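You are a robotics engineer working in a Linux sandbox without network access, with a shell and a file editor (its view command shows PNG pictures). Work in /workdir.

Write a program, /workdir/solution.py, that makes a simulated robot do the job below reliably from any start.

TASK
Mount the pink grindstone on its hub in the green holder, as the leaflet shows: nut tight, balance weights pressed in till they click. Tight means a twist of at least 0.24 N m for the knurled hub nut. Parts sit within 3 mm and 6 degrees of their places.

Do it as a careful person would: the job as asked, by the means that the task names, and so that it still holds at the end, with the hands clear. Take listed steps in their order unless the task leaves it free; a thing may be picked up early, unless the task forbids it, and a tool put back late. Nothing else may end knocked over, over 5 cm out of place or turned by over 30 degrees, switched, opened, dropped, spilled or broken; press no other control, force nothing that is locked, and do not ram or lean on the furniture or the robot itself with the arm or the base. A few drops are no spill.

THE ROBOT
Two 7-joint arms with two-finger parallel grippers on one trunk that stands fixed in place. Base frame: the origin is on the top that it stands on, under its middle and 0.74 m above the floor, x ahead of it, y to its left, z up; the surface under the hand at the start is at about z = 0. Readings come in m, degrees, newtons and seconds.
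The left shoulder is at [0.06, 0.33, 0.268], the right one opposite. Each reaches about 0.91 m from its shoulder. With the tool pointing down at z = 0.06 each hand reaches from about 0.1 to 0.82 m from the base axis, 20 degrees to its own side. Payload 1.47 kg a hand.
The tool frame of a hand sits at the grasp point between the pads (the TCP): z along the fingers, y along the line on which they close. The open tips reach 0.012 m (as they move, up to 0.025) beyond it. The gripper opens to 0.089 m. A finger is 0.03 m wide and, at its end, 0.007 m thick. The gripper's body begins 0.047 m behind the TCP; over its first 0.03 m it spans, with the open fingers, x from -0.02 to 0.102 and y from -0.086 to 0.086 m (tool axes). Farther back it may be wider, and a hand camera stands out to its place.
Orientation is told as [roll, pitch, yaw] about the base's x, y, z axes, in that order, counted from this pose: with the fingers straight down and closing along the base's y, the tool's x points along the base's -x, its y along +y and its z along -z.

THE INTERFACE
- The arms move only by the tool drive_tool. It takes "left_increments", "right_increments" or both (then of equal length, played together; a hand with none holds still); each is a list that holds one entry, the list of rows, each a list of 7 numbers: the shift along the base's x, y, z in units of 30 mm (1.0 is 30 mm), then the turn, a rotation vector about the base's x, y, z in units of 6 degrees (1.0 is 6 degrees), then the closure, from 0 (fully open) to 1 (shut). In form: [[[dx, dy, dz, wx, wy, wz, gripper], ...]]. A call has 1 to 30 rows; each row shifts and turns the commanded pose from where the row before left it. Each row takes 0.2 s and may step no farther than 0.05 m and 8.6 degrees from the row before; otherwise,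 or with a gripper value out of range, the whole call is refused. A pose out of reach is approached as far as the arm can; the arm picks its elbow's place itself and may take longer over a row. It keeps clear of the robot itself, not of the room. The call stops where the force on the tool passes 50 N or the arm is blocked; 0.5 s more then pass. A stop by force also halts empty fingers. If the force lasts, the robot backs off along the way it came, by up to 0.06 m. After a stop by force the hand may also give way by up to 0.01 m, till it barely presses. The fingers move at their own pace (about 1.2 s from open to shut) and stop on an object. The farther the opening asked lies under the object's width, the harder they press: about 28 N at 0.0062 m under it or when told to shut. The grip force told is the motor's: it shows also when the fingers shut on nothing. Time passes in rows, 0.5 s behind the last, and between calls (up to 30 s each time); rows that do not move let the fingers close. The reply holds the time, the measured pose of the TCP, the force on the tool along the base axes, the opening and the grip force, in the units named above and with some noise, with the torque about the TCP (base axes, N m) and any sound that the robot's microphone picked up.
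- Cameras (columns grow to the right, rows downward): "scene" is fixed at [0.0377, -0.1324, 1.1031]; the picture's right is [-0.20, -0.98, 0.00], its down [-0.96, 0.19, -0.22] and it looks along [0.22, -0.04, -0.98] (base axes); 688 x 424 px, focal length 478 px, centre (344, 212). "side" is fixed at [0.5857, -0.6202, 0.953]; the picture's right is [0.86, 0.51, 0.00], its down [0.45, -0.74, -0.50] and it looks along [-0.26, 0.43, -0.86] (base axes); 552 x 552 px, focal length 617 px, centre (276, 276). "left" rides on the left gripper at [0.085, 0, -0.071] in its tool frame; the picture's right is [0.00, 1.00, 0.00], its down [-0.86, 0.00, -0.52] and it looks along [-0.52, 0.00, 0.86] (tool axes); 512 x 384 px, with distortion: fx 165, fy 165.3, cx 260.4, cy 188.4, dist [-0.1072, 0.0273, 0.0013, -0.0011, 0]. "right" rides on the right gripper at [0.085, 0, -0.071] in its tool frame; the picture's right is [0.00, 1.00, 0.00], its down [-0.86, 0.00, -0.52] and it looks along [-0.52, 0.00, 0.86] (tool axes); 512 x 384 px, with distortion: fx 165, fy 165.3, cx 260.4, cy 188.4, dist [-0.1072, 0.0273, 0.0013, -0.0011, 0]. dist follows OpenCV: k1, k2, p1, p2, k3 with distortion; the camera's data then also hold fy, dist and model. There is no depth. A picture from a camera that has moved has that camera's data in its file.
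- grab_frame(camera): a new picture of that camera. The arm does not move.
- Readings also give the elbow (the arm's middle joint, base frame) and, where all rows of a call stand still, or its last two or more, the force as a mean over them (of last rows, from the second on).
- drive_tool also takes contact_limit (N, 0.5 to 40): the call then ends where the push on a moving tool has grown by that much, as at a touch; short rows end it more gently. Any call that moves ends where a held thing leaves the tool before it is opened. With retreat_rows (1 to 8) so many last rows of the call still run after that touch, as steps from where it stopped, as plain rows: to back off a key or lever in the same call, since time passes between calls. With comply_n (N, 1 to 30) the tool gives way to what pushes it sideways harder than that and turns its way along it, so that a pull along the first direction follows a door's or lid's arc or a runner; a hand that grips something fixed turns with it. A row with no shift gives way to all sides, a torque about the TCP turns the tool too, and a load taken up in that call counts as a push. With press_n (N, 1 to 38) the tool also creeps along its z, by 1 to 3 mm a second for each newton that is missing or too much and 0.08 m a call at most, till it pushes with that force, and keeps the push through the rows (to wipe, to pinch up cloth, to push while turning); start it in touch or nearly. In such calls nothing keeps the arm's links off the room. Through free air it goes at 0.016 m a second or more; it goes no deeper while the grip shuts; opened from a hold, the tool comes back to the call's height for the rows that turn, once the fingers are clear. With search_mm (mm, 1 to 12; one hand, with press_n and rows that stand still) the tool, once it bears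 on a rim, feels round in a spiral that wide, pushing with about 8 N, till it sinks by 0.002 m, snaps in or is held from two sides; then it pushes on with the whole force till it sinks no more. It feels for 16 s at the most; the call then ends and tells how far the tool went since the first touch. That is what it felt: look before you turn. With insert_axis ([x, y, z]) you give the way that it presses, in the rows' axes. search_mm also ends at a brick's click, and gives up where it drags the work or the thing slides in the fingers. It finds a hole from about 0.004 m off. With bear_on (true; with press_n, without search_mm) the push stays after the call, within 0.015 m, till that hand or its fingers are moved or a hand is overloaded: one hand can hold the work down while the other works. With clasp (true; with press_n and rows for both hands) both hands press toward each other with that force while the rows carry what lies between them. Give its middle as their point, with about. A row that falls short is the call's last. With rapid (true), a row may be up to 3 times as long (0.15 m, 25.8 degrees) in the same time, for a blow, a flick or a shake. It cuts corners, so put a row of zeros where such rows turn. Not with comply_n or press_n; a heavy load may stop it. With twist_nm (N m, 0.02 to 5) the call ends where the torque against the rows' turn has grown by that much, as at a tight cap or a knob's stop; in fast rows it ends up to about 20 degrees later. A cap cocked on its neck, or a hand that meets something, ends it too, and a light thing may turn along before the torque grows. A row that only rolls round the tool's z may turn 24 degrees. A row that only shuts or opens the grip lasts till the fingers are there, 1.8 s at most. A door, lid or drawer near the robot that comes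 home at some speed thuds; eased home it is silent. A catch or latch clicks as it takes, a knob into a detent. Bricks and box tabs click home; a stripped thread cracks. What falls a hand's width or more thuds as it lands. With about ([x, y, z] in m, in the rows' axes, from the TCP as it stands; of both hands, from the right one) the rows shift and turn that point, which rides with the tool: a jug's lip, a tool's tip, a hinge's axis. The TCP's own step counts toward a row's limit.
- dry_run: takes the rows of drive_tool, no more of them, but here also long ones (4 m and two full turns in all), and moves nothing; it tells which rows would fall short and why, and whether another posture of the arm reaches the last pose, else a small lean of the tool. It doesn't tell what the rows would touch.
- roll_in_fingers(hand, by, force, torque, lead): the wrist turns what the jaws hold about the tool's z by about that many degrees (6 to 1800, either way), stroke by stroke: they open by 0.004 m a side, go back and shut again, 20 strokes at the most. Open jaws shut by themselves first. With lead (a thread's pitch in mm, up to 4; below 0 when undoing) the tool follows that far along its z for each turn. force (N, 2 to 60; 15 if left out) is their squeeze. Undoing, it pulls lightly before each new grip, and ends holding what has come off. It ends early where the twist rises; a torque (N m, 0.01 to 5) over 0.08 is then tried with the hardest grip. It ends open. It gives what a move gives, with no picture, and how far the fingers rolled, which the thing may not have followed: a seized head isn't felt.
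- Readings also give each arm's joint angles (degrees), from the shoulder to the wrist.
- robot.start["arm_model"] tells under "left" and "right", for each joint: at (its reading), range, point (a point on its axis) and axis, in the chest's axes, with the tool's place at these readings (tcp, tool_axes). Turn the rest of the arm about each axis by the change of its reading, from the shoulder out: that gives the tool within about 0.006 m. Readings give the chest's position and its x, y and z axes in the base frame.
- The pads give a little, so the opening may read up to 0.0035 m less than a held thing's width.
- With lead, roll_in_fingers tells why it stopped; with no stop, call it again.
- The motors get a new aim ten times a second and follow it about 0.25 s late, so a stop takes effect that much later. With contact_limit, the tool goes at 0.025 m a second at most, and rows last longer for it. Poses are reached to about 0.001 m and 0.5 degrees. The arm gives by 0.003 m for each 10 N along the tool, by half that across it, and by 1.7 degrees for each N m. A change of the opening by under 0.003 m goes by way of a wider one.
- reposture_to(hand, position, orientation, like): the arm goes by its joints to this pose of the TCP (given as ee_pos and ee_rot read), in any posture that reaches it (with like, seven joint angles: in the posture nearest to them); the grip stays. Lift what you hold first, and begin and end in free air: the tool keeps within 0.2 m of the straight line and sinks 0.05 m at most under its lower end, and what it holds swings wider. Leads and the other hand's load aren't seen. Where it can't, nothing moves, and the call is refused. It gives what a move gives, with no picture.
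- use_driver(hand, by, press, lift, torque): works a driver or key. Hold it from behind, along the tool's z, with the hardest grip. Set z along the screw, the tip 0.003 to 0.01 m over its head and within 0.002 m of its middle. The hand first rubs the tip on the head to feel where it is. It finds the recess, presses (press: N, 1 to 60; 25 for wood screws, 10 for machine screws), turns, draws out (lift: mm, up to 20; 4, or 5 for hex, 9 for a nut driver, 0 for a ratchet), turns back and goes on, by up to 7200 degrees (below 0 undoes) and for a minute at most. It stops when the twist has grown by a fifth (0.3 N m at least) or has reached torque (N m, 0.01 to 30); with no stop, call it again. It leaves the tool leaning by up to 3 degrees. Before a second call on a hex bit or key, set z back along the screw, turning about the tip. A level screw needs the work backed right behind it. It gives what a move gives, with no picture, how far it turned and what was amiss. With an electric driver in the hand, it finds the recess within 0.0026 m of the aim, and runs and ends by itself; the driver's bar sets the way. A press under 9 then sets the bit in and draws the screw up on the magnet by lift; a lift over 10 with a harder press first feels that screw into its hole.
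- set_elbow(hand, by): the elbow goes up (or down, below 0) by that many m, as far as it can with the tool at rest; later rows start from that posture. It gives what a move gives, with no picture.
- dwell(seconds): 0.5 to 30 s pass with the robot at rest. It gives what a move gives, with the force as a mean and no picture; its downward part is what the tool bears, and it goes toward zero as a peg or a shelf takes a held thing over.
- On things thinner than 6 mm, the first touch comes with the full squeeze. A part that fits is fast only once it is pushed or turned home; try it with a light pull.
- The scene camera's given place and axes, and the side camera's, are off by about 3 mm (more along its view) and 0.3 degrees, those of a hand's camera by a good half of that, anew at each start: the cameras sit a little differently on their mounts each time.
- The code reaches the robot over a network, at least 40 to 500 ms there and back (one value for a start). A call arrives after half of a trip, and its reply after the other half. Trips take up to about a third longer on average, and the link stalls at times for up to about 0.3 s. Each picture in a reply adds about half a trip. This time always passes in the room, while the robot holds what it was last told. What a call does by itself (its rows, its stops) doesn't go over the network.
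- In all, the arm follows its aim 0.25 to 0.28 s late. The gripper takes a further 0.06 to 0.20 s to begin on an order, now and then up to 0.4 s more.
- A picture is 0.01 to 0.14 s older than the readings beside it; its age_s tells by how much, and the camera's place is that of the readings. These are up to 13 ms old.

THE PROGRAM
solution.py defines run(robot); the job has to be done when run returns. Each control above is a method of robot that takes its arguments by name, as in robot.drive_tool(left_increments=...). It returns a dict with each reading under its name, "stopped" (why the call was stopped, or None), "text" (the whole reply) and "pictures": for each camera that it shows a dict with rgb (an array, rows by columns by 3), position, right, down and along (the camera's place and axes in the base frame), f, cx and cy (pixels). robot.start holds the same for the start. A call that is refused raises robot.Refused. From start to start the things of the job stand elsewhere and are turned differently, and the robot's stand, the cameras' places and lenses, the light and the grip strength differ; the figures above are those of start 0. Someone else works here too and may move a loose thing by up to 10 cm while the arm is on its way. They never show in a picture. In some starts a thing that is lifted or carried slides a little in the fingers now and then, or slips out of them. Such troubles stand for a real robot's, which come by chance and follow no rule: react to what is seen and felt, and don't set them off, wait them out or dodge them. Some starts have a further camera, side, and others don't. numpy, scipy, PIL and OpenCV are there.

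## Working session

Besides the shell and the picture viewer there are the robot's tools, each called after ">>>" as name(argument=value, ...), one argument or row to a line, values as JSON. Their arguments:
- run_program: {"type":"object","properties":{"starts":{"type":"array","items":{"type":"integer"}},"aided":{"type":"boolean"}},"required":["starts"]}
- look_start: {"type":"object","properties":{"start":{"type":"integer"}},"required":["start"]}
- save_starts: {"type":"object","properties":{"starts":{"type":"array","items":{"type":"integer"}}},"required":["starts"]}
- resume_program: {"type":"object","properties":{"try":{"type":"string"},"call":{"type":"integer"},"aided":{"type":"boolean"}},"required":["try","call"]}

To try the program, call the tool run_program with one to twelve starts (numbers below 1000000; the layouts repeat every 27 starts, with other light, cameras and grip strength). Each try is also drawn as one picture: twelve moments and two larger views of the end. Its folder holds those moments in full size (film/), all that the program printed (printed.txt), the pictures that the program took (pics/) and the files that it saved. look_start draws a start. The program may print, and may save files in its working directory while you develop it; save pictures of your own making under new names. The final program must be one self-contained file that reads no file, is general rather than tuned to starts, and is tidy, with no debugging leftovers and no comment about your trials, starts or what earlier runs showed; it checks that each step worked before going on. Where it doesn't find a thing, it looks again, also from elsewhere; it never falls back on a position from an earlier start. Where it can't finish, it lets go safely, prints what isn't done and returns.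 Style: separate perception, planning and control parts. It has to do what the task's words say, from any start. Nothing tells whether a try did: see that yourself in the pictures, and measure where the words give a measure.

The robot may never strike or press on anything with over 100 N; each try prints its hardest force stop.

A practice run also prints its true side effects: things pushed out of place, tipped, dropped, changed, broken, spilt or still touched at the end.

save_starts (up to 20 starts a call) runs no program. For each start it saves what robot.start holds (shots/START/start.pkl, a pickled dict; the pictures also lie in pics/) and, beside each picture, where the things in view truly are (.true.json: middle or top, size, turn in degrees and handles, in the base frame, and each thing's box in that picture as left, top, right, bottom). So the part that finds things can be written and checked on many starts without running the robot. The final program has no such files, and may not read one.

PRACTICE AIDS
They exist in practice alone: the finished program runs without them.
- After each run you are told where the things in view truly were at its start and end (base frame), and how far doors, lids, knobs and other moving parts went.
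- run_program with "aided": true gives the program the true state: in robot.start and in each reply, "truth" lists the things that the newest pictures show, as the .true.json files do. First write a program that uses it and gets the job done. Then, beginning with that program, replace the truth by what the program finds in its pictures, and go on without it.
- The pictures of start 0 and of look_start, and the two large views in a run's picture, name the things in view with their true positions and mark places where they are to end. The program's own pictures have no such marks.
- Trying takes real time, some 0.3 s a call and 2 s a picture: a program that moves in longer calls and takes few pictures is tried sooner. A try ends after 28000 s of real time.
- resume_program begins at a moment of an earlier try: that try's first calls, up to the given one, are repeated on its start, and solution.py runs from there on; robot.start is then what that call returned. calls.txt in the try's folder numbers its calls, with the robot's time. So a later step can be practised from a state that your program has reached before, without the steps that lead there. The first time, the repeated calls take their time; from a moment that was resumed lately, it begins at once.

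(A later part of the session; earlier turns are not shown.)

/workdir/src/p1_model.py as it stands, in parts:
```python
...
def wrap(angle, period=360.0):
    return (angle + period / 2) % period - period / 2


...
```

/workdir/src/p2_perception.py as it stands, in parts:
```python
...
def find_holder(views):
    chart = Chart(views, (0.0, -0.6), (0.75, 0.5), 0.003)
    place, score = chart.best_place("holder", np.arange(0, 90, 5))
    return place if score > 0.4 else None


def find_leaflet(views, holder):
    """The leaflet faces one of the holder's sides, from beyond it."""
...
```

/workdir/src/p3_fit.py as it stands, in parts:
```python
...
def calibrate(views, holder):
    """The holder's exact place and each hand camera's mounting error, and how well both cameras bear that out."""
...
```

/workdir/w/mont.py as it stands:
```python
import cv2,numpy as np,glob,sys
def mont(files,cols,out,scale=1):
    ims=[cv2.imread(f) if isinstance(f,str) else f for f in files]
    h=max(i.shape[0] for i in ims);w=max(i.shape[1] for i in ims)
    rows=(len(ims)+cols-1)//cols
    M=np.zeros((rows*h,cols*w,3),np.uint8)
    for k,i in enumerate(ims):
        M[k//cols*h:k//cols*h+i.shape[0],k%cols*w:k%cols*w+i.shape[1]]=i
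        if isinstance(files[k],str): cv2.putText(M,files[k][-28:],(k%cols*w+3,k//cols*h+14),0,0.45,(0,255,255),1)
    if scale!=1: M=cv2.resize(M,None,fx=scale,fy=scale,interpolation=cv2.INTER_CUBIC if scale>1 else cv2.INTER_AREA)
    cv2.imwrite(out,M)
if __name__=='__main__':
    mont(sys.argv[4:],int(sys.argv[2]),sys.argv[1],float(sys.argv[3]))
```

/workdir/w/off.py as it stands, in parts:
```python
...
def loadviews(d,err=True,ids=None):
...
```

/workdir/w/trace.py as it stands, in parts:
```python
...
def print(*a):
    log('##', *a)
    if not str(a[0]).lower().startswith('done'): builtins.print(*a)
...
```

>>> run_program(
  starts=[133,125,160,100,126,127,128,129,130,131,132,134],
  aided=true,
)

```text
start 133: the program did not end by itself; ended at 59 s after 38 calls; force stops 0; side effects: none; picture: runs/041_start133/film.png
truly, at the start (base frame, m): wheel hub middle [0.128, -0.24, 0.035], turned -138.0 degrees; blue card blotter middle [0.217, 0.064, 0.021], turned -45.0 degrees; pink grindstone middle [0.574, -0.3, 0.038], turned -41.0 degrees; blue card blotter middle [0.285, -0.004, 0.021], turned -45.0 degrees; outer flange middle [0.454, -0.082, 0.006], turned -6.0 degrees; knurled hub nut middle [0.312, -0.071, 0.01], turned -122.0 degrees; brass balance weight middle [0.334, -0.289, 0.012], turned -109.0 degrees; brass balance weight middle [0.361, -0.388, 0.012], turned 47.0 degrees; brass balance weight middle [0.31, -0.214, 0.012], turned -92.0 degrees; leaflet middle [0.511, 0.094, 0.133], turned -42.0 degrees; weight block middle [0.47, -0.392, 0.007], turned -45.0 degrees; wheel rest middle [0.574, -0.3, 0.019], turned -41.0 degrees; blotter board middle [0.251, 0.03, 0.013], turned -45.0 degrees
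truly, at the end (base frame, m): wheel hub middle [0.128, -0.24, 0.035], turned -138.0 degrees; blue card blotter middle [0.217, 0.064, 0.021], turned -45.0 degrees; pink grindstone middle [0.574, -0.3, 0.038], turned -41.0 degrees; blue card blotter middle [0.285, -0.004, 0.021], turned -45.0 degrees; outer flange middle [0.454, -0.082, 0.006], turned -6.0 degrees; knurled hub nut middle [0.312, -0.071, 0.01], turned -122.0 degrees; brass balance weight middle [0.334, -0.289, 0.012], turned -109.0 degrees; brass balance weight middle [0.361, -0.388, 0.012], turned 47.0 degrees; brass balance weight middle [0.31, -0.214, 0.012], turned -92.0 degrees; blotter board middle [0.251, 0.03, 0.013], turned -45.0 degrees; weight block middle [0.47, -0.392, 0.007], turned -45.0 degrees; wheel rest middle [0.574, -0.3, 0.019], turned -41.0 degrees; leaflet middle [0.511, 0.094, 0.133], turned -42.0 degrees

start 125: the program ran to its end; ended at 710 s after 366 calls; force stops 0; side effects: none; picture: runs/041_start125/film.png
truly, at the start (base frame, m): wheel hub middle [0.161, -0.083, 0.035], turned -50.0 degrees; blue card blotter middle [0.165, 0.151, 0.021], turned -49.0 degrees; pink grindstone middle [0.512, -0.32, 0.038], turned -65.0 degrees; blue card blotter middle [0.228, 0.079, 0.021], turned -49.0 degrees; outer flange middle [0.147, -0.198, 0.006], turned 57.0 degrees; knurled hub nut middle [0.459, -0.122, 0.01], turned -172.0 degrees; brass balance weight middle [0.257, -0.099, 0.012], turned -95.0 degrees; brass balance weight middle [0.402, -0.248, 0.012], turned -47.0 degrees; brass balance weight middle [0.352, -0.369, 0.012], turned 104.0 degrees; leaflet middle [0.475, 0.059, 0.133], turned -47.0 degrees; weight block middle [0.47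, -0.393, 0.007], turned -45.0 degrees; wheel rest middle [0.512, -0.32, 0.019], turned -65.0 degrees; blotter board middle [0.197, 0.115, 0.013], turned -49.0 degrees
truly, at the end (base frame, m): wheel hub middle [0.357, -0.173, 0.066], turned -46.0 degrees; blue card blotter middle [0.357, -0.173, 0.056], turned -92.0 degrees; pink grindstone middle [0.357, -0.174, 0.065], turned -66.0 degrees; blue card blotter middle [0.357, -0.173, 0.073], turned -80.0 degrees; outer flange middle [0.357, -0.174, 0.08], turned 72.0 degrees; knurled hub nut middle [0.357, -0.173, 0.095], turned 159.0 degrees; brass balance weight middle [0.341, -0.188, 0.091], turned -22.0 degrees; brass balance weight middle [0.378, -0.18, 0.091], turned -5.0 degrees; brass balance weight middle [0.353, -0.152, 0.091], turned -168.0 degrees; blotter board middle [0.197, 0.115, 0.013], turned -49.0 degrees; weight block middle [0.47, -0.393, 0.007], turned -45.0 degrees; leaflet middle [0.475, 0.059, 0.133], turned -47.0 degrees; wheel rest middle [0.512, -0.32, 0.019], turned -65.0 degrees

start 160: the program ran to its end; ended at 806 s after 432 calls; force stops 0; side effects: none; picture: runs/041_start160/film.png
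truly, at the start (base frame, m): wheel hub middle [0.128, -0.24, 0.035], turned -138.0 degrees; blue card blotter middle [0.217, 0.064, 0.021], turned -45.0 degrees; pink grindstone middle [0.574, -0.3, 0.038], turned -41.0 degrees; blue card blotter middle [0.285, -0.004, 0.021], turned -45.0 degrees; outer flange middle [0.454, -0.082, 0.006], turned -6.0 degrees; knurled hub nut middle [0.312, -0.071, 0.01], turned -122.0 degrees; brass balance weight middle [0.334, -0.289, 0.012], turned -109.0 degrees; brass balance weight middle [0.361, -0.388, 0.012], turned 47.0 degrees; brass balance weight middle [0.31, -0.214, 0.012], turned -92.0 degrees; leaflet middle [0.511, 0.094, 0.133], turned -42.0 degrees; wheel rest middle [0.574, -0.3, 0.019], turned -41.0 degrees; weight block middle [0.47, -0.392, 0.007], turned -45.0 degrees; blotter board middle [0.251, 0.03, 0.013], turned -45.0 degrees; black crate middle [0.887, -0.223, 0.052], turned -42.0 degrees
truly, at the end (base frame, m): wheel hub middle [0.357, -0.173, 0.066], turned 133.0 degrees; blue card blotter middle [0.357, -0.173, 0.073], turned -92.0 degrees; pink grindstone middle [0.357, -0.173, 0.065], turned -69.0 degrees; blue card blotter middle [0.357, -0.174, 0.056], turned -31.0 degrees; outer flange middle [0.357, -0.173, 0.08], turned -8.0 degrees; knurled hub nut middle [0.357, -0.173, 0.095], turned -138.0 degrees; brass balance weight middle [0.354, -0.195, 0.091], turned -102.0 degrees; brass balance weight middle [0.34, -0.16, 0.091], turned -111.0 degrees; brass balance weight middle [0.378, -0.165, 0.091], turned -10.0 degrees; blotter board middle [0.251, 0.03, 0.013], turned -45.0 degrees; leaflet middle [0.511, 0.094, 0.133], turned -42.0 degrees; weight block middle [0.47, -0.392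, 0.007], turned -45.0 degrees; wheel rest middle [0.574, -0.3, 0.019], turned -42.0 degrees

start 100: the program ran to its end; ended at 868 s after 460 calls; force stops 0; side effects: none; picture: runs/041_start100/film.png
truly, at the start (base frame, m): wheel hub middle [0.098, -0.074, 0.035], turned -75.0 degrees; blue card blotter middle [0.086, 0.173, 0.021], turned -50.0 degrees; pink grindstone middle [0.427, -0.285, 0.038], turned -48.0 degrees; blue card blotter middle [0.148, 0.1, 0.021], turned -50.0 degrees; outer flange middle [0.184, -0.223, 0.006], turned 112.0 degrees; knurled hub nut middle [0.346, -0.455, 0.01], turned 119.0 degrees; brass balance weight middle [0.265, -0.436, 0.012], turned -9.0 degrees; brass balance weight middle [0.355, -0.049, 0.012], turned -83.0 degrees; brass balance weight middle [0.459, -0.497, 0.012], turned -94.0 degrees; leaflet middle [0.515, 0.034, 0.133], turned -42.0 degrees; weight block middle [0.399, -0.393, 0.007], turned -45.0 degrees; wheel rest middle [0.427, -0.285, 0.019], turned -48.0 degrees
truly, at the end (base frame, m): wheel hub middle [0.286, -0.173, 0.066], turned -47.0 degrees; blue card blotter middle [0.287, -0.174, 0.073], turned -141.0 degrees; pink grindstone middle [0.287, -0.173, 0.065], turned -64.0 degrees; blue card blotter middle [0.286, -0.173, 0.056], turned -121.0 degrees; outer flange middle [0.286, -0.174, 0.08], turned 89.0 degrees; knurled hub nut middle [0.286, -0.173, 0.095], turned -169.0 degrees; brass balance weight middle [0.275, -0.192, 0.091], turned -69.0 degrees; brass balance weight middle [0.276, -0.155, 0.091], turned 7.0 degrees; brass balance weight middle [0.308, -0.174, 0.091], turned -35.0 degrees; blotter board middle [0.117, 0.136, 0.013], turned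 -50.0 degrees; weight block middle [0.399, -0.393, 0.007], turned -45.0 degrees; wheel rest middle [0.426, -0.285, 0.019], turned -47.0 degrees
Setback: the hub slipped out of the left hand.
Setback: the flange slipped out of the left hand.

start 126: the program ran to its end; ended at 746 s after 398 calls; force stops 0; side effects: none; picture: runs/041_start126/film.png
truly, at the start (base frame, m): wheel hub middle [0.313, -0.32, 0.035], turned -46.0 degrees; blue card blotter middle [0.208, -0.006, 0.021], turned -16.0 degrees; pink grindstone middle [0.534, -0.246, 0.038], turned -44.0 degrees; blue card blotter middle [0.3, -0.033, 0.021], turned -16.0 degrees; outer flange middle [0.133, -0.229, 0.006], turned 135.0 degrees; knurled hub nut middle [0.151, -0.094, 0.01], turned 153.0 degrees; brass balance weight middle [0.244, -0.328, 0.012], turned 167.0 degrees; brass balance weight middle [0.596, -0.332, 0.012], turned -72.0 degrees; brass balance weight middle [0.43, -0.286, 0.012], turned -158.0 degrees; leaflet middle [0.527, 0.059, 0.133], turned -44.0 degrees; weight block middle [0.47, -0.393, 0.007], turned -45.0 degrees; blotter board middle [0.254, -0.02, 0.013], turned -16.0 degrees; wheel rest middle [0.534, -0.246, 0.019], turned -44.0 degrees
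truly, at the end (base frame, m): wheel hub middle [0.357, -0.173, 0.066], turned 44.0 degrees; blue card blotter middle [0.357, -0.173, 0.073], turned 29.0 degrees; pink grindstone middle [0.357, -0.173, 0.065], turned -71.0 degrees; blue card blotter middle [0.357, -0.174, 0.056], turned -2.0 degrees; outer flange middle [0.357, -0.173, 0.08], turned 118.0 degrees; knurled hub nut middle [0.357, -0.173, 0.095], turned 119.0 degrees; brass balance weight middle [0.339, -0.162, 0.091], turned -89.0 degrees; brass balance weight middle [0.357, -0.195, 0.091], turned -118.0 degrees; brass balance weight middle [0.376, -0.163, 0.091], turned -55.0 degrees

start 127: the program ran to its end; ended at 838 s after 421 calls; force stops 0; side effects: none; picture: runs/041_start127/film.png
truly, at the start (base frame, m): wheel hub middle [0.098, -0.074, 0.035], turned -75.0 degrees; blue card blotter middle [0.086, 0.173, 0.021], turned -50.0 degrees; pink grindstone middle [0.427, -0.285, 0.038], turned -48.0 degrees; blue card blotter middle [0.148, 0.1, 0.021], turned -50.0 degrees; outer flange middle [0.185, -0.223, 0.006], turned 112.0 degrees; knurled hub nut middle [0.346, -0.455, 0.01], turned 119.0 degrees; brass balance weight middle [0.265, -0.436, 0.012], turned -9.0 degrees; brass balance weight middle [0.355, -0.049, 0.012], turned -83.0 degrees; brass balance weight middle [0.459, -0.496, 0.012], turned -94.0 degrees; leaflet middle [0.515, 0.034, 0.133], turned -42.0 degrees; weight block middle [0.4, -0.392, 0.007], turned -45.0 degrees; wheel rest middle [0.427, -0.285, 0.019], turned -48.0 degrees; black crate middle [0.817, -0.223, 0.052], turned -42.0 degrees
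truly, at the end (base frame, m): wheel hub middle [0.286, -0.173, 0.066], turned -136.0 degrees; blue card blotter middle [0.286, -0.173, 0.073], turned -140.0 degrees; pink grindstone middle [0.286, -0.174, 0.065], turned -63.0 degrees; blue card blotter middle [0.286, -0.174, 0.056], turned -95.0 degrees; outer flange middle [0.286, -0.173, 0.08], turned 116.0 degrees; knurled hub nut middle [0.286, -0.173, 0.095], turned -170.0 degrees; brass balance weight middle [0.268, -0.161, 0.091], turned 167.0 degrees; brass balance weight middle [0.306, -0.163, 0.091], turned -87.0 degrees; brass balance weight middle [0.285, -0.195, 0.091], turned -128.0 degrees; weight block middle [0.4, -0.392, 0.007], turned -45.0 degrees; blotter board middle [0.117, 0.136, 0.013], turned -50.0 degrees; wheel rest middle [0.427, -0.285, 0.019], turned -48.0 degrees; leaflet middle [0.515, 0.034, 0.133], turned -42.0 degrees

start 128: the program ran to its end; ended at 863 s after 383 calls; force stops 0; side effects: none; picture: runs/041_start128/film.png
truly, at the start (base frame, m): wheel hub middle [0.043, -0.162, 0.035], turned -29.0 degrees; blue card blotter middle [0.039, 0.203, 0.021], turned -54.0 degrees; pink grindstone middle [0.441, -0.2, 0.038], turned -35.0 degrees; blue card blotter middle [0.095, 0.125, 0.021], turned -54.0 degrees; outer flange middle [0.257, 0.285, 0.006], turned -170.0 degrees; knurled hub nut middle [0.363, -0.026, 0.01], turned -138.0 degrees; brass balance weight middle [0.357, -0.416, 0.012], turned 5.0 degrees; brass balance weight middle [0.244, -0.014, 0.012], turned 44.0 degrees; brass balance weight middle [0.317, -0.33, 0.012], turned 80.0 degrees; leaflet middle [0.468, 0.078, 0.133], turned -42.0 degrees; wheel rest middle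 [0.441, -0.2, 0.019], turned -35.0 degrees; weight block middle [0.4, -0.322, 0.007], turned -45.0 degrees; black crate middle [0.817, -0.152, 0.052], turned -42.0 degrees
truly, at the end (base frame, m): wheel hub middle [0.286, -0.103, 0.066], turned -47.0 degrees; blue card blotter middle [0.286, -0.102, 0.073], turned -116.0 degrees; pink grindstone middle [0.286, -0.102, 0.065], turned 4.0 degrees; blue card blotter middle [0.286, -0.102, 0.056], turned -86.0 degrees; outer flange middle [0.286, -0.103, 0.08], turned 69.0 degrees; knurled hub nut middle [0.286, -0.103, 0.095], turned 176.0 degrees; brass balance weight middle [0.306, -0.111, 0.091], turned 45.0 degrees; brass balance weight middle [0.269, -0.117, 0.091], turned 144.0 degrees; brass balance weight middle [0.283, -0.081, 0.091], turned -135.0 degrees; blotter board middle [0.067, 0.164, 0.013], turned -54.0 degrees; leaflet middle [0.468, 0.078, 0.133], turned -42.0 degrees; weight block middle [0.4, -0.322, 0.007], turned -45.0 degrees

start 129: the program ran to its end; ended at 746 s after 377 calls; force stops 0; side effects: none; picture: runs/041_start129/film.png
truly, at the start (base frame, m): wheel hub middle [0.155, 0.03, 0.035], turned 144.0 degrees; blue card blotter middle [0.34, 0.331, 0.021], turned -91.0 degrees; pink grindstone middle [0.374, -0.246, 0.038], turned -86.0 degrees; blue card blotter middle [0.338, 0.235, 0.021], turned -91.0 degrees; outer flange middle [0.209, 0.269, 0.006], turned -139.0 degrees; knurled hub nut middle [0.239, 0.085, 0.01], turned -141.0 degrees; brass balance weight middle [0.421, -0.02, 0.012], turned -160.0 degrees; brass balance weight middle [0.097, -0.241, 0.012], turned 76.0 degrees; brass balance weight middle [0.448, -0.142, 0.012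], turned 27.0 degrees; leaflet middle [0.587, -0.098, 0.133], turned -89.0 degrees; wheel rest middle [0.374, -0.246, 0.019], turned -86.0 degrees; weight block middle [0.255, -0.31, 0.007], turned -90.0 degrees; blotter board middle [0.339, 0.283, 0.013], turned -91.0 degrees
truly, at the end (base frame, m): wheel hub middle [0.33, -0.075, 0.066], turned 179.0 degrees; blue card blotter middle [0.33, -0.075, 0.073], turned -93.0 degrees; pink grindstone middle [0.33, -0.075, 0.065], turned -77.0 degrees; blue card blotter middle [0.33, -0.074, 0.056], turned -106.0 degrees; outer flange middle [0.33, -0.074, 0.08], turned -125.0 degrees; knurled hub nut middle [0.33, -0.075, 0.095], turned 169.0 degrees; brass balance weight middle [0.35, -0.065, 0.091], turned 165.0 degrees; brass balance weight middle [0.312, -0.062, 0.091], turned 174.0 degrees; brass balance weight middle [0.328, -0.096, 0.091], turned 110.0 degrees; weight block middle [0.255, -0.31, 0.007], turned -90.0 degrees; wheel rest middle [0.374, -0.246, 0.019], turned -86.0 degrees
Setback: the nut is no longer where it was seen.

start 130: the program did not end by itself; ended at 47 s after 37 calls; force stops 0; side effects: none; picture: runs/041_start130/film.png
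truly, at the start (base frame, m): wheel hub middle [0.118, 0.157, 0.035], turned 64.0 degrees; blue card blotter middle [0.479, 0.085, 0.021], turned -86.0 degrees; pink grindstone middle [0.384, -0.358, 0.038], turned -87.0 degrees; blue card blotter middle [0.486, -0.011, 0.021], turned -86.0 degrees; outer flange middle [0.364, 0.004, 0.006], turned 108.0 degrees; knurled hub nut middle [0.312, -0.29, 0.01], turned -116.0 degrees; brass balance weight middle [0.151, -0.081, 0.012], turned 78.0 degrees; brass balance weight middle [0.143, -0.413, 0.012], turned -55.0 degrees; brass balance weight middle [0.252, -0.098, 0.012], turned 126.0 degrees; wheel rest middle [0.384, -0.358, 0.019], turned -87.0 degrees; blotter board middle [0.483, 0.037, 0.013], turned -86.0 degrees; weight block middle [0.255, -0.41, 0.007], turned -90.0 degrees; black crate middle [0.67, -0.585, 0.052], turned -87.0 degrees; leaflet middle [0.634, -0.148, 0.133], turned -89.0 degrees
truly, at the end (base frame, m): wheel hub middle [0.118, 0.157, 0.035], turned 64.0 degrees; blue card blotter middle [0.479, 0.085, 0.021], turned -86.0 degrees; pink grindstone middle [0.384, -0.358, 0.038], turned -87.0 degrees; blue card blotter middle [0.486, -0.011, 0.021], turned -86.0 degrees; outer flange middle [0.364, 0.004, 0.006], turned 108.0 degrees; knurled hub nut middle [0.312, -0.29, 0.01], turned -116.0 degrees; brass balance weight middle [0.151, -0.081, 0.012], turned 78.0 degrees; brass balance weight middle [0.143, -0.413, 0.012], turned -55.0 degrees; brass balance weight middle [0.252, -0.098, 0.012], turned 126.0 degrees; wheel rest middle [0.384, -0.358, 0.019], turned -87.0 degrees; weight block middle [0.255, -0.41, 0.007], turned -90.0 degrees; blotter board middle [0.483, 0.037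, 0.013], turned -86.0 degrees; leaflet middle [0.634, -0.148, 0.133], turned -89.0 degrees

start 131: the program ran to its end; ended at 698 s after 367 calls; force stops 0; side effects: none; picture: runs/041_start131/film.png
truly, at the start (base frame, m): wheel hub middle [0.296, -0.028, 0.035], turned -37.0 degrees; blue card blotter middle [0.178, 0.111, 0.021], turned -24.0 degrees; pink grindstone middle [0.536, -0.341, 0.038], turned -39.0 degrees; blue card blotter middle [0.266, 0.071, 0.021], turned -24.0 degrees; outer flange middle [0.148, -0.048, 0.006], turned 59.0 degrees; knurled hub nut middle [0.403, -0.3, 0.01], turned 158.0 degrees; brass balance weight middle [0.286, -0.345, 0.012], turned -125.0 degrees; brass balance weight middle [0.375, -0.036, 0.012], turned -19.0 degrees; brass balance weight middle [0.619, -0.453, 0.012], turned -16.0 degrees; leaflet middle [0.569, 0.061, 0.133], turned -49.0 degrees; blotter board middle [0.222, 0.091, 0.013], turned -24.0 degrees; wheel rest middle [0.536, -0.341, 0.019], turned -39.0 degrees; weight block middle [0.47, -0.393, 0.007], turned -45.0 degrees
truly, at the end (base frame, m): wheel hub middle [0.357, -0.173, 0.066], turned 43.0 degrees; blue card blotter middle [0.357, -0.174, 0.056], turned -57.0 degrees; pink grindstone middle [0.357, -0.174, 0.065], turned -67.0 degrees; blue card blotter middle [0.357, -0.174, 0.073], turned -37.0 degrees; outer flange middle [0.357, -0.174, 0.08], turned 117.0 degrees; knurled hub nut middle [0.357, -0.173, 0.095], turned 149.0 degrees; brass balance weight middle [0.356, -0.195, 0.091], turned 169.0 degrees; brass balance weight middle [0.376, -0.164, 0.091], turned -68.0 degrees; brass balance weight middle [0.338, -0.162, 0.091], turned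 101.0 degrees; blotter board middle [0.222, 0.091, 0.013], turned -24.0 degrees

start 132: the program ran to its end; ended at 677 s after 359 calls; force stops 0; side effects: none; picture: runs/041_start132/film.png
truly, at the start (base frame, m): wheel hub middle [0.436, 0.293, 0.035], turned 27.0 degrees; blue card blotter middle [0.255, 0.216, 0.021], turned -128.0 degrees; pink grindstone middle [0.28, -0.266, 0.038], turned -85.0 degrees; blue card blotter middle [0.196, 0.14, 0.021], turned -128.0 degrees; outer flange middle [0.127, 0.002, 0.006], turned 96.0 degrees; knurled hub nut middle [0.366, 0.053, 0.01], turned 155.0 degrees; brass balance weight middle [0.225, -0.45, 0.012], turned -114.0 degrees; brass balance weight middle [0.229, 0.022, 0.012], turned -101.0 degrees; brass balance weight middle [0.374, -0.401, 0.012], turned 26.0 degrees; leaflet middle [0.53, -0.034, 0.133], turned -98.0 degrees; black crate middle [0.62, -0.485, 0.052], turned -87.0 degrees; wheel rest middle [0.28, -0.266, 0.019], turned -85.0 degrees; weight block middle [0.205, -0.31, 0.007], turned -90.0 degrees
truly, at the end (base frame, m): wheel hub middle [0.28, -0.075, 0.066], turned -92.0 degrees; blue card blotter middle [0.28, -0.075, 0.056], turned -114.0 degrees; pink grindstone middle [0.28, -0.075, 0.065], turned -129.0 degrees; blue card blotter middle [0.28, -0.075, 0.073], turned -159.0 degrees; outer flange middle [0.28, -0.075, 0.08], turned 87.0 degrees; knurled hub nut middle [0.28, -0.075, 0.095], turned 103.0 degrees; brass balance weight middle [0.268, -0.093, 0.091], turned -145.0 degrees; brass balance weight middle [0.302, -0.076, 0.091], turned 138.0 degrees; brass balance weight middle [0.27, -0.055, 0.091], turned 115.0 degrees; blotter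 board middle [0.226, 0.178, 0.013], turned -128.0 degrees; wheel rest middle [0.28, -0.265, 0.019], turned -85.0 degrees; weight block middle [0.205, -0.31, 0.007], turned -90.0 degrees; leaflet middle [0.53, -0.034, 0.133], turned -98.0 degrees; black crate middle [0.62, -0.485, 0.052], turned -87.0 degrees

start 134: the program ran to its end; ended at 917 s after 405 calls; force stops 0; side effects: none; picture: runs/041_start134/film.png
truly, at the start (base frame, m): wheel hub middle [0.193, -0.258, 0.035], turned -50.0 degrees; blue card blotter middle [0.222, 0.099, 0.021], turned -74.0 degrees; pink grindstone middle [0.494, -0.25, 0.038], turned -32.0 degrees; blue card blotter middle [0.248, 0.007, 0.021], turned -74.0 degrees; outer flange middle [0.108, 0.011, 0.006], turned 42.0 degrees; knurled hub nut middle [0.369, -0.311, 0.01], turned -4.0 degrees; brass balance weight middle [0.409, -0.474, 0.006], turned -31.0 degrees; brass balance weight middle [0.26, -0.19, 0.012], turned -117.0 degrees; brass balance weight middle [0.429, -0.366, 0.012], turned 48.0 degrees; wheel rest middle [0.494, -0.25, 0.019], turned -32.0 degrees; weight block middle [0.424, -0.439, 0.007], turned -33.0 degrees; leaflet middle [0.533, 0.089, 0.133], turned -36.0 degrees; blotter board middle [0.235, 0.053, 0.013], turned -74.0 degrees; black crate middle [0.887, -0.223, 0.052], turned -42.0 degrees
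truly, at the end (base frame, m): wheel hub middle [0.356, -0.173, 0.066], turned -45.0 degrees; blue card blotter middle [0.357, -0.173, 0.056], turned -135.0 degrees; pink grindstone middle [0.356, -0.173, 0.065], turned -35.0 degrees; blue card blotter middle [0.356, -0.173, 0.073], turned -120.0 degrees; outer flange middle [0.357, -0.174, 0.08], turned 44.0 degrees; knurled hub nut middle [0.356, -0.173, 0.095], turned -17.0 degrees; brass balance weight middle [0.363, -0.153, 0.091], turned 64.0 degrees; brass balance weight middle [0.372, -0.189, 0.091], turned 11.0 degrees; brass balance weight middle [0.336, -0.179, 0.091], turned -178.0 degrees; blotter board middle [0.235, 0.053, 0.013], turned -74.0 degrees; leaflet middle [0.533, 0.089, 0.133], turned -36.0 degrees; weight block middle [0.424, -0.439, 0.007], turned -33.0 degrees
Setback: the hub is no longer where it was seen.
```

```bash
cd /workdir; for s in 133 130; do ls runs/041_start$s | head -30; tail -5 runs/041_start$s/printed.txt; tail -5 runs/041_start$s/log.txt; tail -3 runs/041_start$s/calls.txt; done; python3 w/sm.py 041; free -m
```

```text
calls.txt
film
film.png
log.txt
pics
printed.txt
solution.py
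v000.pkl
v001.pkl
v002.pkl
v003.pkl
v004.pkl
v005.pkl
v006.pkl
v007.pkl
v008.pkl
v009.pkl
v010.pkl
v011.pkl
v012.pkl
v013.pkl
v014.pkl
v015.pkl
     54.2 dwell r  [ 325.3 -224.6  104.8] [-0.1, -0.1, -120.2] F [-0.2, -0.3, -0.3] Mz -0.04 w 0.0888 0.1  
   view 14 right survey/circle_holder
     57.5 repos r  [ 355.2 -172.6  104.6] [-0.1, 0.0, -14.9] F [0.1, 0.2, -0.2] Mz 0.0 w 0.0888 0.1 dq1 
     58.8 dwell r  [ 355.2 -172.6  104.7] [-0.1, 0.0, -15.0] F [0.7, 0.3, 0.3] Mz 0.02 w 0.0888 0.0  
   view 15 right survey/circle_holder
36 57.5 s reposture_to
37 58.8 s dwell
38 59.2 s grab_frame
calls.txt
film
film.png
log.txt
pics
printed.txt
solution.py
v000.pkl
v001.pkl
v002.pkl
v003.pkl
v004.pkl
v005.pkl
v006.pkl
v007.pkl
v008.pkl
v009.pkl
v010.pkl
v011.pkl
v012.pkl
v013.pkl
v014.pkl
v015.pkl
     42.7 dwell r  [ 313.2 -230.4  104.7] [0.0, 0.1, -105.0] F [-0.4, -0.7, 0.8] Mz 0.01 w 0.0889 0.1  
   view 14 right survey/circle_holder
     45.3 repos r  [ 328.2 -172.1  105. ] [0.0, 0.1, -14.7] F [-0.5, 0.0, 0.9] Mz 0.02 w 0.0889 0.0 dq1 
     46.4 dwell r  [ 328.5 -172.5  105.4] [0.0, 0.1, -14.9] F [-0.4, -0.1, 0.2] Mz -0.01 w 0.0889 0.1  
   view 15 right survey/circle_holder
35 45.3 s reposture_to
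36 46.4 s dwell
37 46.5 s grab_frame
100 hu:l0 {the hub slipped out of the left hand.} search_near hu:l0 !inspect hu:l-13 | bl:r0 | set_aside fl:l15 (thud) {the flange slipped out of the left hand.} search_near st:-0.009 | REF REF feel_way bl:r-15 | fl:l0 | nu:r0 | | we:r0 (snap) | we:l0 (snap) | we:r0 (snap) |
125 hu:l0 | bl:r0 | st:-0.009 | bl:r0 | fl:l-15 | nu:l0 | | we:l0 slid2 (snap) | we:r0 (snap) | we:r-15 srch (snap) |
126 hu:r0 !inspect hu:l17 | bl:l0 | st:-0.009 | bl:l0 | fl:r-30 | nu:l0 | | we:r0 (snap) | we:r0 (snap) | we:l15 (snap) |
127 hu:l0 !inspect hu:l12 | bl:r0 | set_aside fl:l15 st:-0.009 | REF REF feel_way bl:r-15 | fl:l-0 | nu:r0 | | we:r0 (snap) | we:l0 (snap) | we:r-15 (snap) |
128 hu:l15 REF REF REF REF feel_way | REF REF feel_way bl:r0 | st:-0.009 | bl:r-15 | fl:l-30 | nu:l15 | | we:r0 srch (snap) | we:r0 (snap) | we:l15 (snap) |
129 hu:l0 | bl:r0 | st:-0.009 | bl:l0 | fl:r-15 | nu:r0 search_near {the nut is no longer where it was seen.} nu:r0 | | we:l0 (snap) | we:l0 srch (snap) | we:l-28 (snap) |
130
131 hu:l0 | bl:r0 | st:-0.009 | bl:r0 | fl:l0 | nu:r0 | | we:r0 (snap) | we:l0 (snap) | we:r-15 (snap) |
132 hu:l0 | bl:r0 | st:-0.009 | bl:r0 | fl:r-15 | nu:l0 | | we:r0 (snap) | we:r0 (snap) | we:r15 (snap) |
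133
134 hu:l-15 search_near REF feel_way {the hub is no longer where it was seen.} hu:r-30 | bl:r0 | st:-0.009 | bl:r0 | fl:r-15 | nu:r0 | | we:r45 (snap) | we:r0 (snap) | we:l0 srch (snap) |
160 hu:r-30 !inspect hu:l-12 | bl:l0 | set_aside we:l0 st:-0.009 | bl:r0 | fl:l15 | nu:l15 | | we:l0 (snap) | we:l0 (snap) | we:r0 (snap) |
               total        used        free      shared  buff/cache   available
Mem:            3984         470        2951          13         821        3514
Swap:              0           0           0
```

```bash
cd /workdir; sed -n 1,130p src/p2_perception.py; cat w/c50.py; cat w/off.py
```

```text
# ======================================================================================
# Perception: from pictures to the places of things
# ======================================================================================

CAMERA_AXES = ("right", "down", "along")


class View:
    """A picture with its camera, and with the robot's links and the parts that may hide things in it.

    Colours are divided by that of the bench, which takes out the light and the camera's cast.
    """
    CONTRASTS = np.array([[0.33, 0.33, 0.33], [2.0, -2.0, 0.0], [1.0, 1.0, -2.0]]).T

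    def __init__(self, camera, picture, links, hands, bench_colour=None):
        self.camera, self.links, self.hands = camera, links, hands
        self.screens = []
        left, _, right = np.linalg.svd([picture[axis] for axis in CAMERA_AXES])
        self.given_axes, self.given_origin = left @ right, np.array(picture["position"], float)
        self.axes, self.origin = self.given_axes, self.given_origin
        self.focal = np.array([picture["f"], picture.get("fy", picture["f"])])
        self.centre = np.array([picture["cx"], picture["cy"]]) - 0.5
        self.distortion = picture.get("dist", np.zeros(5))
        self.colour = cv2.GaussianBlur(np.asarray(picture["rgb"], np.float32), (0, 0), 0.6)
        self.bench_colour = self.measure_bench() if bench_colour is None else bench_colour
        self.colour /= self.bench_colour

    def measure_bench(self):
        bench = lattice(spaced(0.1, 0.5, 0.02), spaced(-0.45, 0.25, 0.02), [0.0])
        bench = bench[self.sees(bench)]
        colours = self.sample(self.project(bench)) if len(bench) > 50 else self.colour.reshape(-1, 3)
        levels = colours.sum(axis=1, keepdims=True) + 1
        return np.median(colours / levels, axis=0) * np.median(levels)

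    def remount(self, error):
        """Allows for a camera that sits shifted and turned on its mount (camera's axes)."""
        self.origin = self.given_origin + error[:3] @ self.given_axes
        self.axes = turn(error[3:]).T @ self.given_axes

    def project(self, points):
        local = (points - self.origin) @ self.axes.T
        x, y = np.moveaxis(np.clip(local[..., :2] / np.maximum(local[..., 2:], 1e-6), -4, 4), -1, 0)
        k1, k2, p1, p2, k3 = self.distortion
        r2 = x * x + y * y
        radial = 1 + r2 * (k1 + r2 * (k2 + r2 * k3))
        bent = np.stack([x * radial + 2 * p1 * x * y + p2 * (r2 + 2 * x * x),
                         y * radial + 2 * p2 * x * y + p1 * (r2 + 2 * y * y)], axis=-1)
        return bent * self.focal + self.centre

    def sample(self, pixels):
        table = pixels.reshape(-1, pixels.shape[-2], 2).astype(np.float32)
        colours = cv2.remap(self.colour, table, None, cv2.INTER_LINEAR, borderMode=cv2.BORDER_REPLICATE)
        return colours.reshape(pixels.shape[:-1] + (3,))

    def contrast(self, pixels, directions):
        """The change of colour over one pixel along each direction."""
        change = self.sample(pixels + 0.75 * directions) - self.sample(pixels - 0.75 * directions)
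        return np.linalg.norm(change @ self.CONTRASTS, axis=-1) / 1.5

    def pixel_size(self, points):
        return np.linalg.norm(points - self.origin, axis=-1) / self.focal[0]

    def sees(self, points):
        """Which points lie in the picture with no part of the robot before them."""
        pixels = self.project(points)
        seen = np.all((pixels > 2) & (pixels < np.array(self.colour.shape[1::-1]) - 3), axis=1)
        rays = points - self.origin
        centres = self.links[:, :3] - self.origin
        along = unit(rays) @ centres.T
        nearest = np.clip(along, 0, np.linalg.norm(rays, axis=1, keepdims=True))
        gaps = (centres ** 2).sum(axis=1) - 2 * nearest * along + nearest ** 2
        seen &= np.all(gaps > self.links[:, 3] ** 2, axis=1)
        for position, rotation, boxes in self.hands:
            corners = boxes - (self.origin - position) @ rotation
            corners = corners[np.any(corners[:, 0] * corners[:, 1] > 0, axis=1)]
            local = (rays @ rotation + 1e-12)[:, None]
            first, second = corners[:, 0] / local, corners[:, 1] / local
            enter, leave = np.minimum(first, second).max(axis=2), np.maximum(first, second).min(axis=2)
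            seen &= ~np.any((enter < leave) & (enter > 0) & (enter < 1), axis=1)
        return seen


def ramp(values, zero, one):
    return np.clip((values - zero) / (one - zero), 0, 1)


MATERIALS = {
    "green": lambda light, red, yellow: ramp(red, -0.05, -0.14) * ramp(yellow, -0.25, -0.1),
    "pink": lambda light, red, yellow: ramp(red, 0.06, 0.16) * ramp(yellow - 0.6 * red, 0.04, -0.03),
    "blue": lambda light, red, yellow: ramp(yellow, -0.25, -0.45) * ramp(red, -0.08, -0.16),
    "brass": lambda light, red, yellow: ramp(yellow, 0.2, 0.42) * ramp(red, -0.1, -0.02),
    "wood": lambda light, red, yellow: ramp(red, 0.03, 0.07) * ramp(yellow - 0.6 * red, 0.0, 0.04),
    "grey": lambda light, red, yellow: ramp(yellow, -0.025, -0.09) * ramp(red, -0.2, -0.12),
    "dark": lambda light, red, yellow: ramp(light, -0.15, -0.7) * ramp(yellow, 0.02, -0.05),
    "black": lambda light, red, yellow: ramp(light, -0.7, -1.2),
}


def likeness(colours, material):
    """How much each colour looks like a material, from 0 to 1."""
    red, green, blue = np.moveaxis(np.log((colours + 0.1) / 1.1), -1, 0)
    return MATERIALS[material]((red + green + blue) / 3, red - green, (red + green) / 2 - blue)


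def ring(inner, outer):
    points = lattice(*[spaced(-outer, outer, 0.001)] * 2)
    radii = np.linalg.norm(points, axis=1)
    return points[(radii >= inner) & (radii <= outer)]


def oblong(half_x, half_y, band=1.0):
    """Points of a rectangle, or of a band along the inside of its edge."""
    points = lattice(spaced(-half_x, half_x, 0.002), spaced(-half_y, half_y, 0.002))
    return points[np.any(np.abs(points) >= [half_x - band, half_y - band], axis=1)]


def leaflet_pattern():
    pattern = [("grey", 0.0, oblong(0.01, 0.2) - [0.015, 0], -0.25)]
    across = spaced(-LEAFLET_WIDTH / 2 - 0.04, LEAFLET_WIDTH / 2 + 0.04, 0.002)
    inward = LEAFLET_WIDTH / 2 - np.abs(across)
    for up, share in ((0.012, 0.3), (0.08, 0.2), (0.17, 0.25), (0.26, 0.25)):
        points = leaflet_points(across, up)
        for chosen, weight in ((inward > 0, 0.5), ((inward > 0) & (inward < 0.04), 0.5), (inward < 0, -0.6)):
            pattern.append(("grey", points[0, 2], points[chosen, :2], share * weight))
    return pattern


# What each thing looks like from above: material, height, where, and how much that counts.
from off import *
rng=np.random.default_rng(int(sys.argv[1]));bad=0;n=0;t0=time.time();S=[]
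for d in sorted(glob.glob('/workdir/runs/0[34]*'))[int(sys.argv[1])::2]:
    if not os.path.exists(d+'/calib.pkl'): continue
    if '133' in d:
        V,E=loadviews(d,err=False,ids=range(16));H,e,s=calibrate(V,Place(*E['holder']));print(e,s);pickle.dump(dict(holder=(H.origin,H.yaw),errors=e),open(d+'/calib.pkl','wb'))
    V,E=loadviews(d,ids=range(17));V=[v for v in V if 'survey' in v.tag and 'search' not in v.tag]
    if len(V)<10: continue
    H=Place(*E['holder']);true=[(v.origin,v.axes) for v in V]
    for k in range(3):
        er={h:rng.normal(size=6)*[.0023,.0023,.004,.25,.25,.25] for h in HANDS}
        for v,(o,a) in zip(V,true):
            v.given_origin,v.given_axes=o,a;v.remount(er[v.camera]);v.given_origin,v.given_axes=v.origin,v.axes
        n+=1
        try: H2,e,_=calibrate(V,Place(H.origin+rng.normal(size=3)*[.005,.005,0],H.yaw+rng.uniform(-2.5,2.5)))
        except Trouble as t: bad+=1;print(d[-12:],t);continue
        dev=np.array([(e[h]+er[h])*[1000,1000,1000,1,1,1] for h in HANDS])
        sup={h:np.median([edge_support(v,*edge_pixels(v,H2.to_base(P),H2.to_base(D)-H2.origin)).mean() for v in V if v.camera==h and v.pixel_size(H.origin)<.0022 for P,D in [holder_edges(v,H2)] if len(P)>40]) for h in HANDS}
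        if np.abs(dev[:,:3]).max()>1.2: bad+=1;print(d[-12:],dev.round(1).ravel(),sup)
        else: S+=list(sup.values())
print(bad,n,'%.1fs each'%((time.time()-t0)/n),np.percentile(S,[0,1,10,50]))
import glob,pickle,json,sys,time
exec(''.join(open(f).read() for f in sorted(glob.glob('/workdir/src/p[0-9]*.py'))))
from mont import mont
np.set_printoptions(precision=3,suppress=True,linewidth=200)
LAY=pickle.load(open('/workdir/w/layouts.pkl','rb'))
KIND={'wheel hub':'hub','blue card blotter':'blotter','pink grindstone':'stone','outer flange':'flange','knurled hub nut':'nut','brass balance weight':'weight'}
def rpy(e): return Rotation.from_euler('xyz',e,degrees=True).as_matrix()@TOOL_DOWN
def mkview(c,p,S,ch,bc=None):
    links=np.vstack([MAST]+[ch[h].column for h in HANDS]+[ch[h].links(np.array(S[h+'_joint angles']))[0] for h in HANDS])
    v=View(c,p,links,[(np.array(S[h+'_ee_pos']),rpy(S[h+'_ee_rot']),hand_boxes(S[h+'_gripper_width'],S[h+'_gripper_width'])) for h in HANDS],bc); v.rgb=p['rgb']; return v
def startviews(s):
    S=pickle.load(open(f'/workdir/shots/{s}/start.pkl','rb')); ch={h:Chain(S,h) for h in HANDS}
    return S,[mkview(c,p,S,ch) for c,p in S['pictures'].items()]
def truepart(t):
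    k=KIND[t['name']];c=np.array(t['centre'])
    if t['tilt']>45:
        ax=heading(float(t['yaw'])-90);return Part(k,c-ax*SHAPES[k].height/2,ax)
    return Part(k,np.array([c[0],c[1],t['foot_top_z'][0]]))
def truebench(s):
    l=LAY[s];lf=[t for t in l['T'] if t['name']=='leaflet'][0]
    b=Bench(Place(np.array([*l['H'],0]),l['yaw']),Place(np.array([*lf['centre'][:2],0])-heading(lf['yaw']+90.)*0.0965,lf['yaw']+90),[np.zeros(3),np.array([.06,.33,0]),np.array([.06,-.33,0])])
    b.fixtures['crate']=Place(b.holder.to_base([0.338,-0.41,0]),l['yaw']+3)
    for t in l['T']:
        if t['name'] in KIND: b.parts.append(truepart(t))
        n=t['name'].split()[-1]
        if n in('block','board'): b.fixtures[n]=Place(np.array([*t['centre'][:2],0]),t['yaw'])
        if n=='rest': b.stands.append(spheres(np.array([*t['centre'][:2],0.025])+0.026*heading(YAWS),0.01))
    return b
def yp(R): return round(float(wrap(azimuth(R[:,1])-90))),round(float(np.degrees(np.arctan2(R[2,0],-R[2,2]))))
def loadviews(d,err=True,ids=None):
    V=[]
    try: E=pickle.load(open(d+'/calib.pkl','rb'))
    except FileNotFoundError: E=None
    for f in sorted(glob.glob(d+'/v[0-9]*.pkl')):
        if ids is not None and int(f[-7:-4]) not in ids: continue
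        r=pickle.load(open(f,'rb'));p=r['picture'];p['rgb']=cv2.imdecode(np.frombuffer(p['png'],np.uint8),1)
        v=View(r['camera'],p,r['links'],r['hands'],r['colour']);v.rgb=p['rgb'];v.truth=r['truth'];v.tag=r['tag'];v.id=int(f[-7:-4]);v.rec=r
        if err and E and v.camera in E['errors']: v.remount(E['errors'][v.camera])
        V.append(v)
    return V,E
import os
RUNS=[d for d in sorted(glob.glob('/workdir/runs/01[23]_*')) if os.path.exists(d+'/calib.pkl')]
def trueparts(V):
    P=[]
    for v in V:
        for t in v.truth or []:
            if t['name'] in KIND and all(level_gap(p.middle,np.array(t['centre']))>0.005 or p.kind!=KIND[t['name']] for p in P): P.append(truepart(t))
    return P
def crop(v,c,half=0.04,size=200,parts=(),pts=None):
    px=v.project(c[None])[0];r=half/v.pixel_size(c);k=size/(2*r)
    M=np.array([[k,0,size/2-k*px[0]],[0,k,size/2-k*px[1]]])
    im=cv2.warpAffine(np.clip(v.rgb[...,::-1]*(130/v.bench_colour.mean()),0,255).astype(np.uint8),M,(size,size),flags=cv2.INTER_CUBIC)
    L=[outline(v,p)[0]@p.frame.T+p.foot for p in parts]+([] if pts is None else [pts])
    for P,col in zip(L,((0,255,0),(0,0,255),(255,255,0))*5):
        for q in v.project(P)@M[:,:2].T+M[:,2]:
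            if 0<=q[0]<size-1 and 0<=q[1]<size-1: im[int(q[1]+.5),int(q[0]+.5)]=col
    return im
def label(im,t):
    for i,l in enumerate(t.split('\n')): cv2.putText(im,l,(2,11+12*i),0,0.38,(0,255,255),1)
    return im
```

```bash
cd /workdir/w; dmesg 2>/dev/null | tail -8; cat /sys/fs/cgroup/memory.events 2>/dev/null; cat > c60.py <<'EOF'
from off import *
import resource
d=sys.argv[1]
V,E=loadviews(d,err=False,ids=range(16))
print('MB',resource.getrusage(0).ru_maxrss//1024)
H=find_holder(V[:4]);L=find_leaflet(V[:4],H);H.yaw=L.yaw+wrap(H.yaw-L.yaw,90)
print('MB',resource.getrusage(0).ru_maxrss//1024)
t=time.time();print(calibrate(V,H),time.time()-t)
print('MB',resource.getrusage(0).ru_maxrss//1024)
EOF
OMP_NUM_THREADS=1 python3 c60.py /workdir/runs/041_start133; OMP_NUM_THREADS=1 python3 c60.py /workdir/runs/041_start130
```

```text
MB 157
MB 183
(Place(origin=array([ 0.357, -0.173,  0.   ]), yaw=np.float64(45.05070139273069)), {'left': array([-0.002,  0.   , -0.   ,  0.008,  0.109,  0.357]), 'right': array([-0.001,  0.   , -0.006, -0.128, -0.066,  0.057])}, np.float64(0.7457569009066677)) 7.170137405395508
MB 870
MB 157
MB 182
(Place(origin=array([ 0.33 , -0.175,  0.   ]), yaw=np.float64(0.08239933414582255)), {'left': array([-0.003, -0.002,  0.003, -0.221, -0.027, -0.041]), 'right': array([ 0.   ,  0.001, -0.002, -0.281, -0.046,  0.051])}, np.float64(0.7233781599172566)) 7.365301847457886
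MB 868
```

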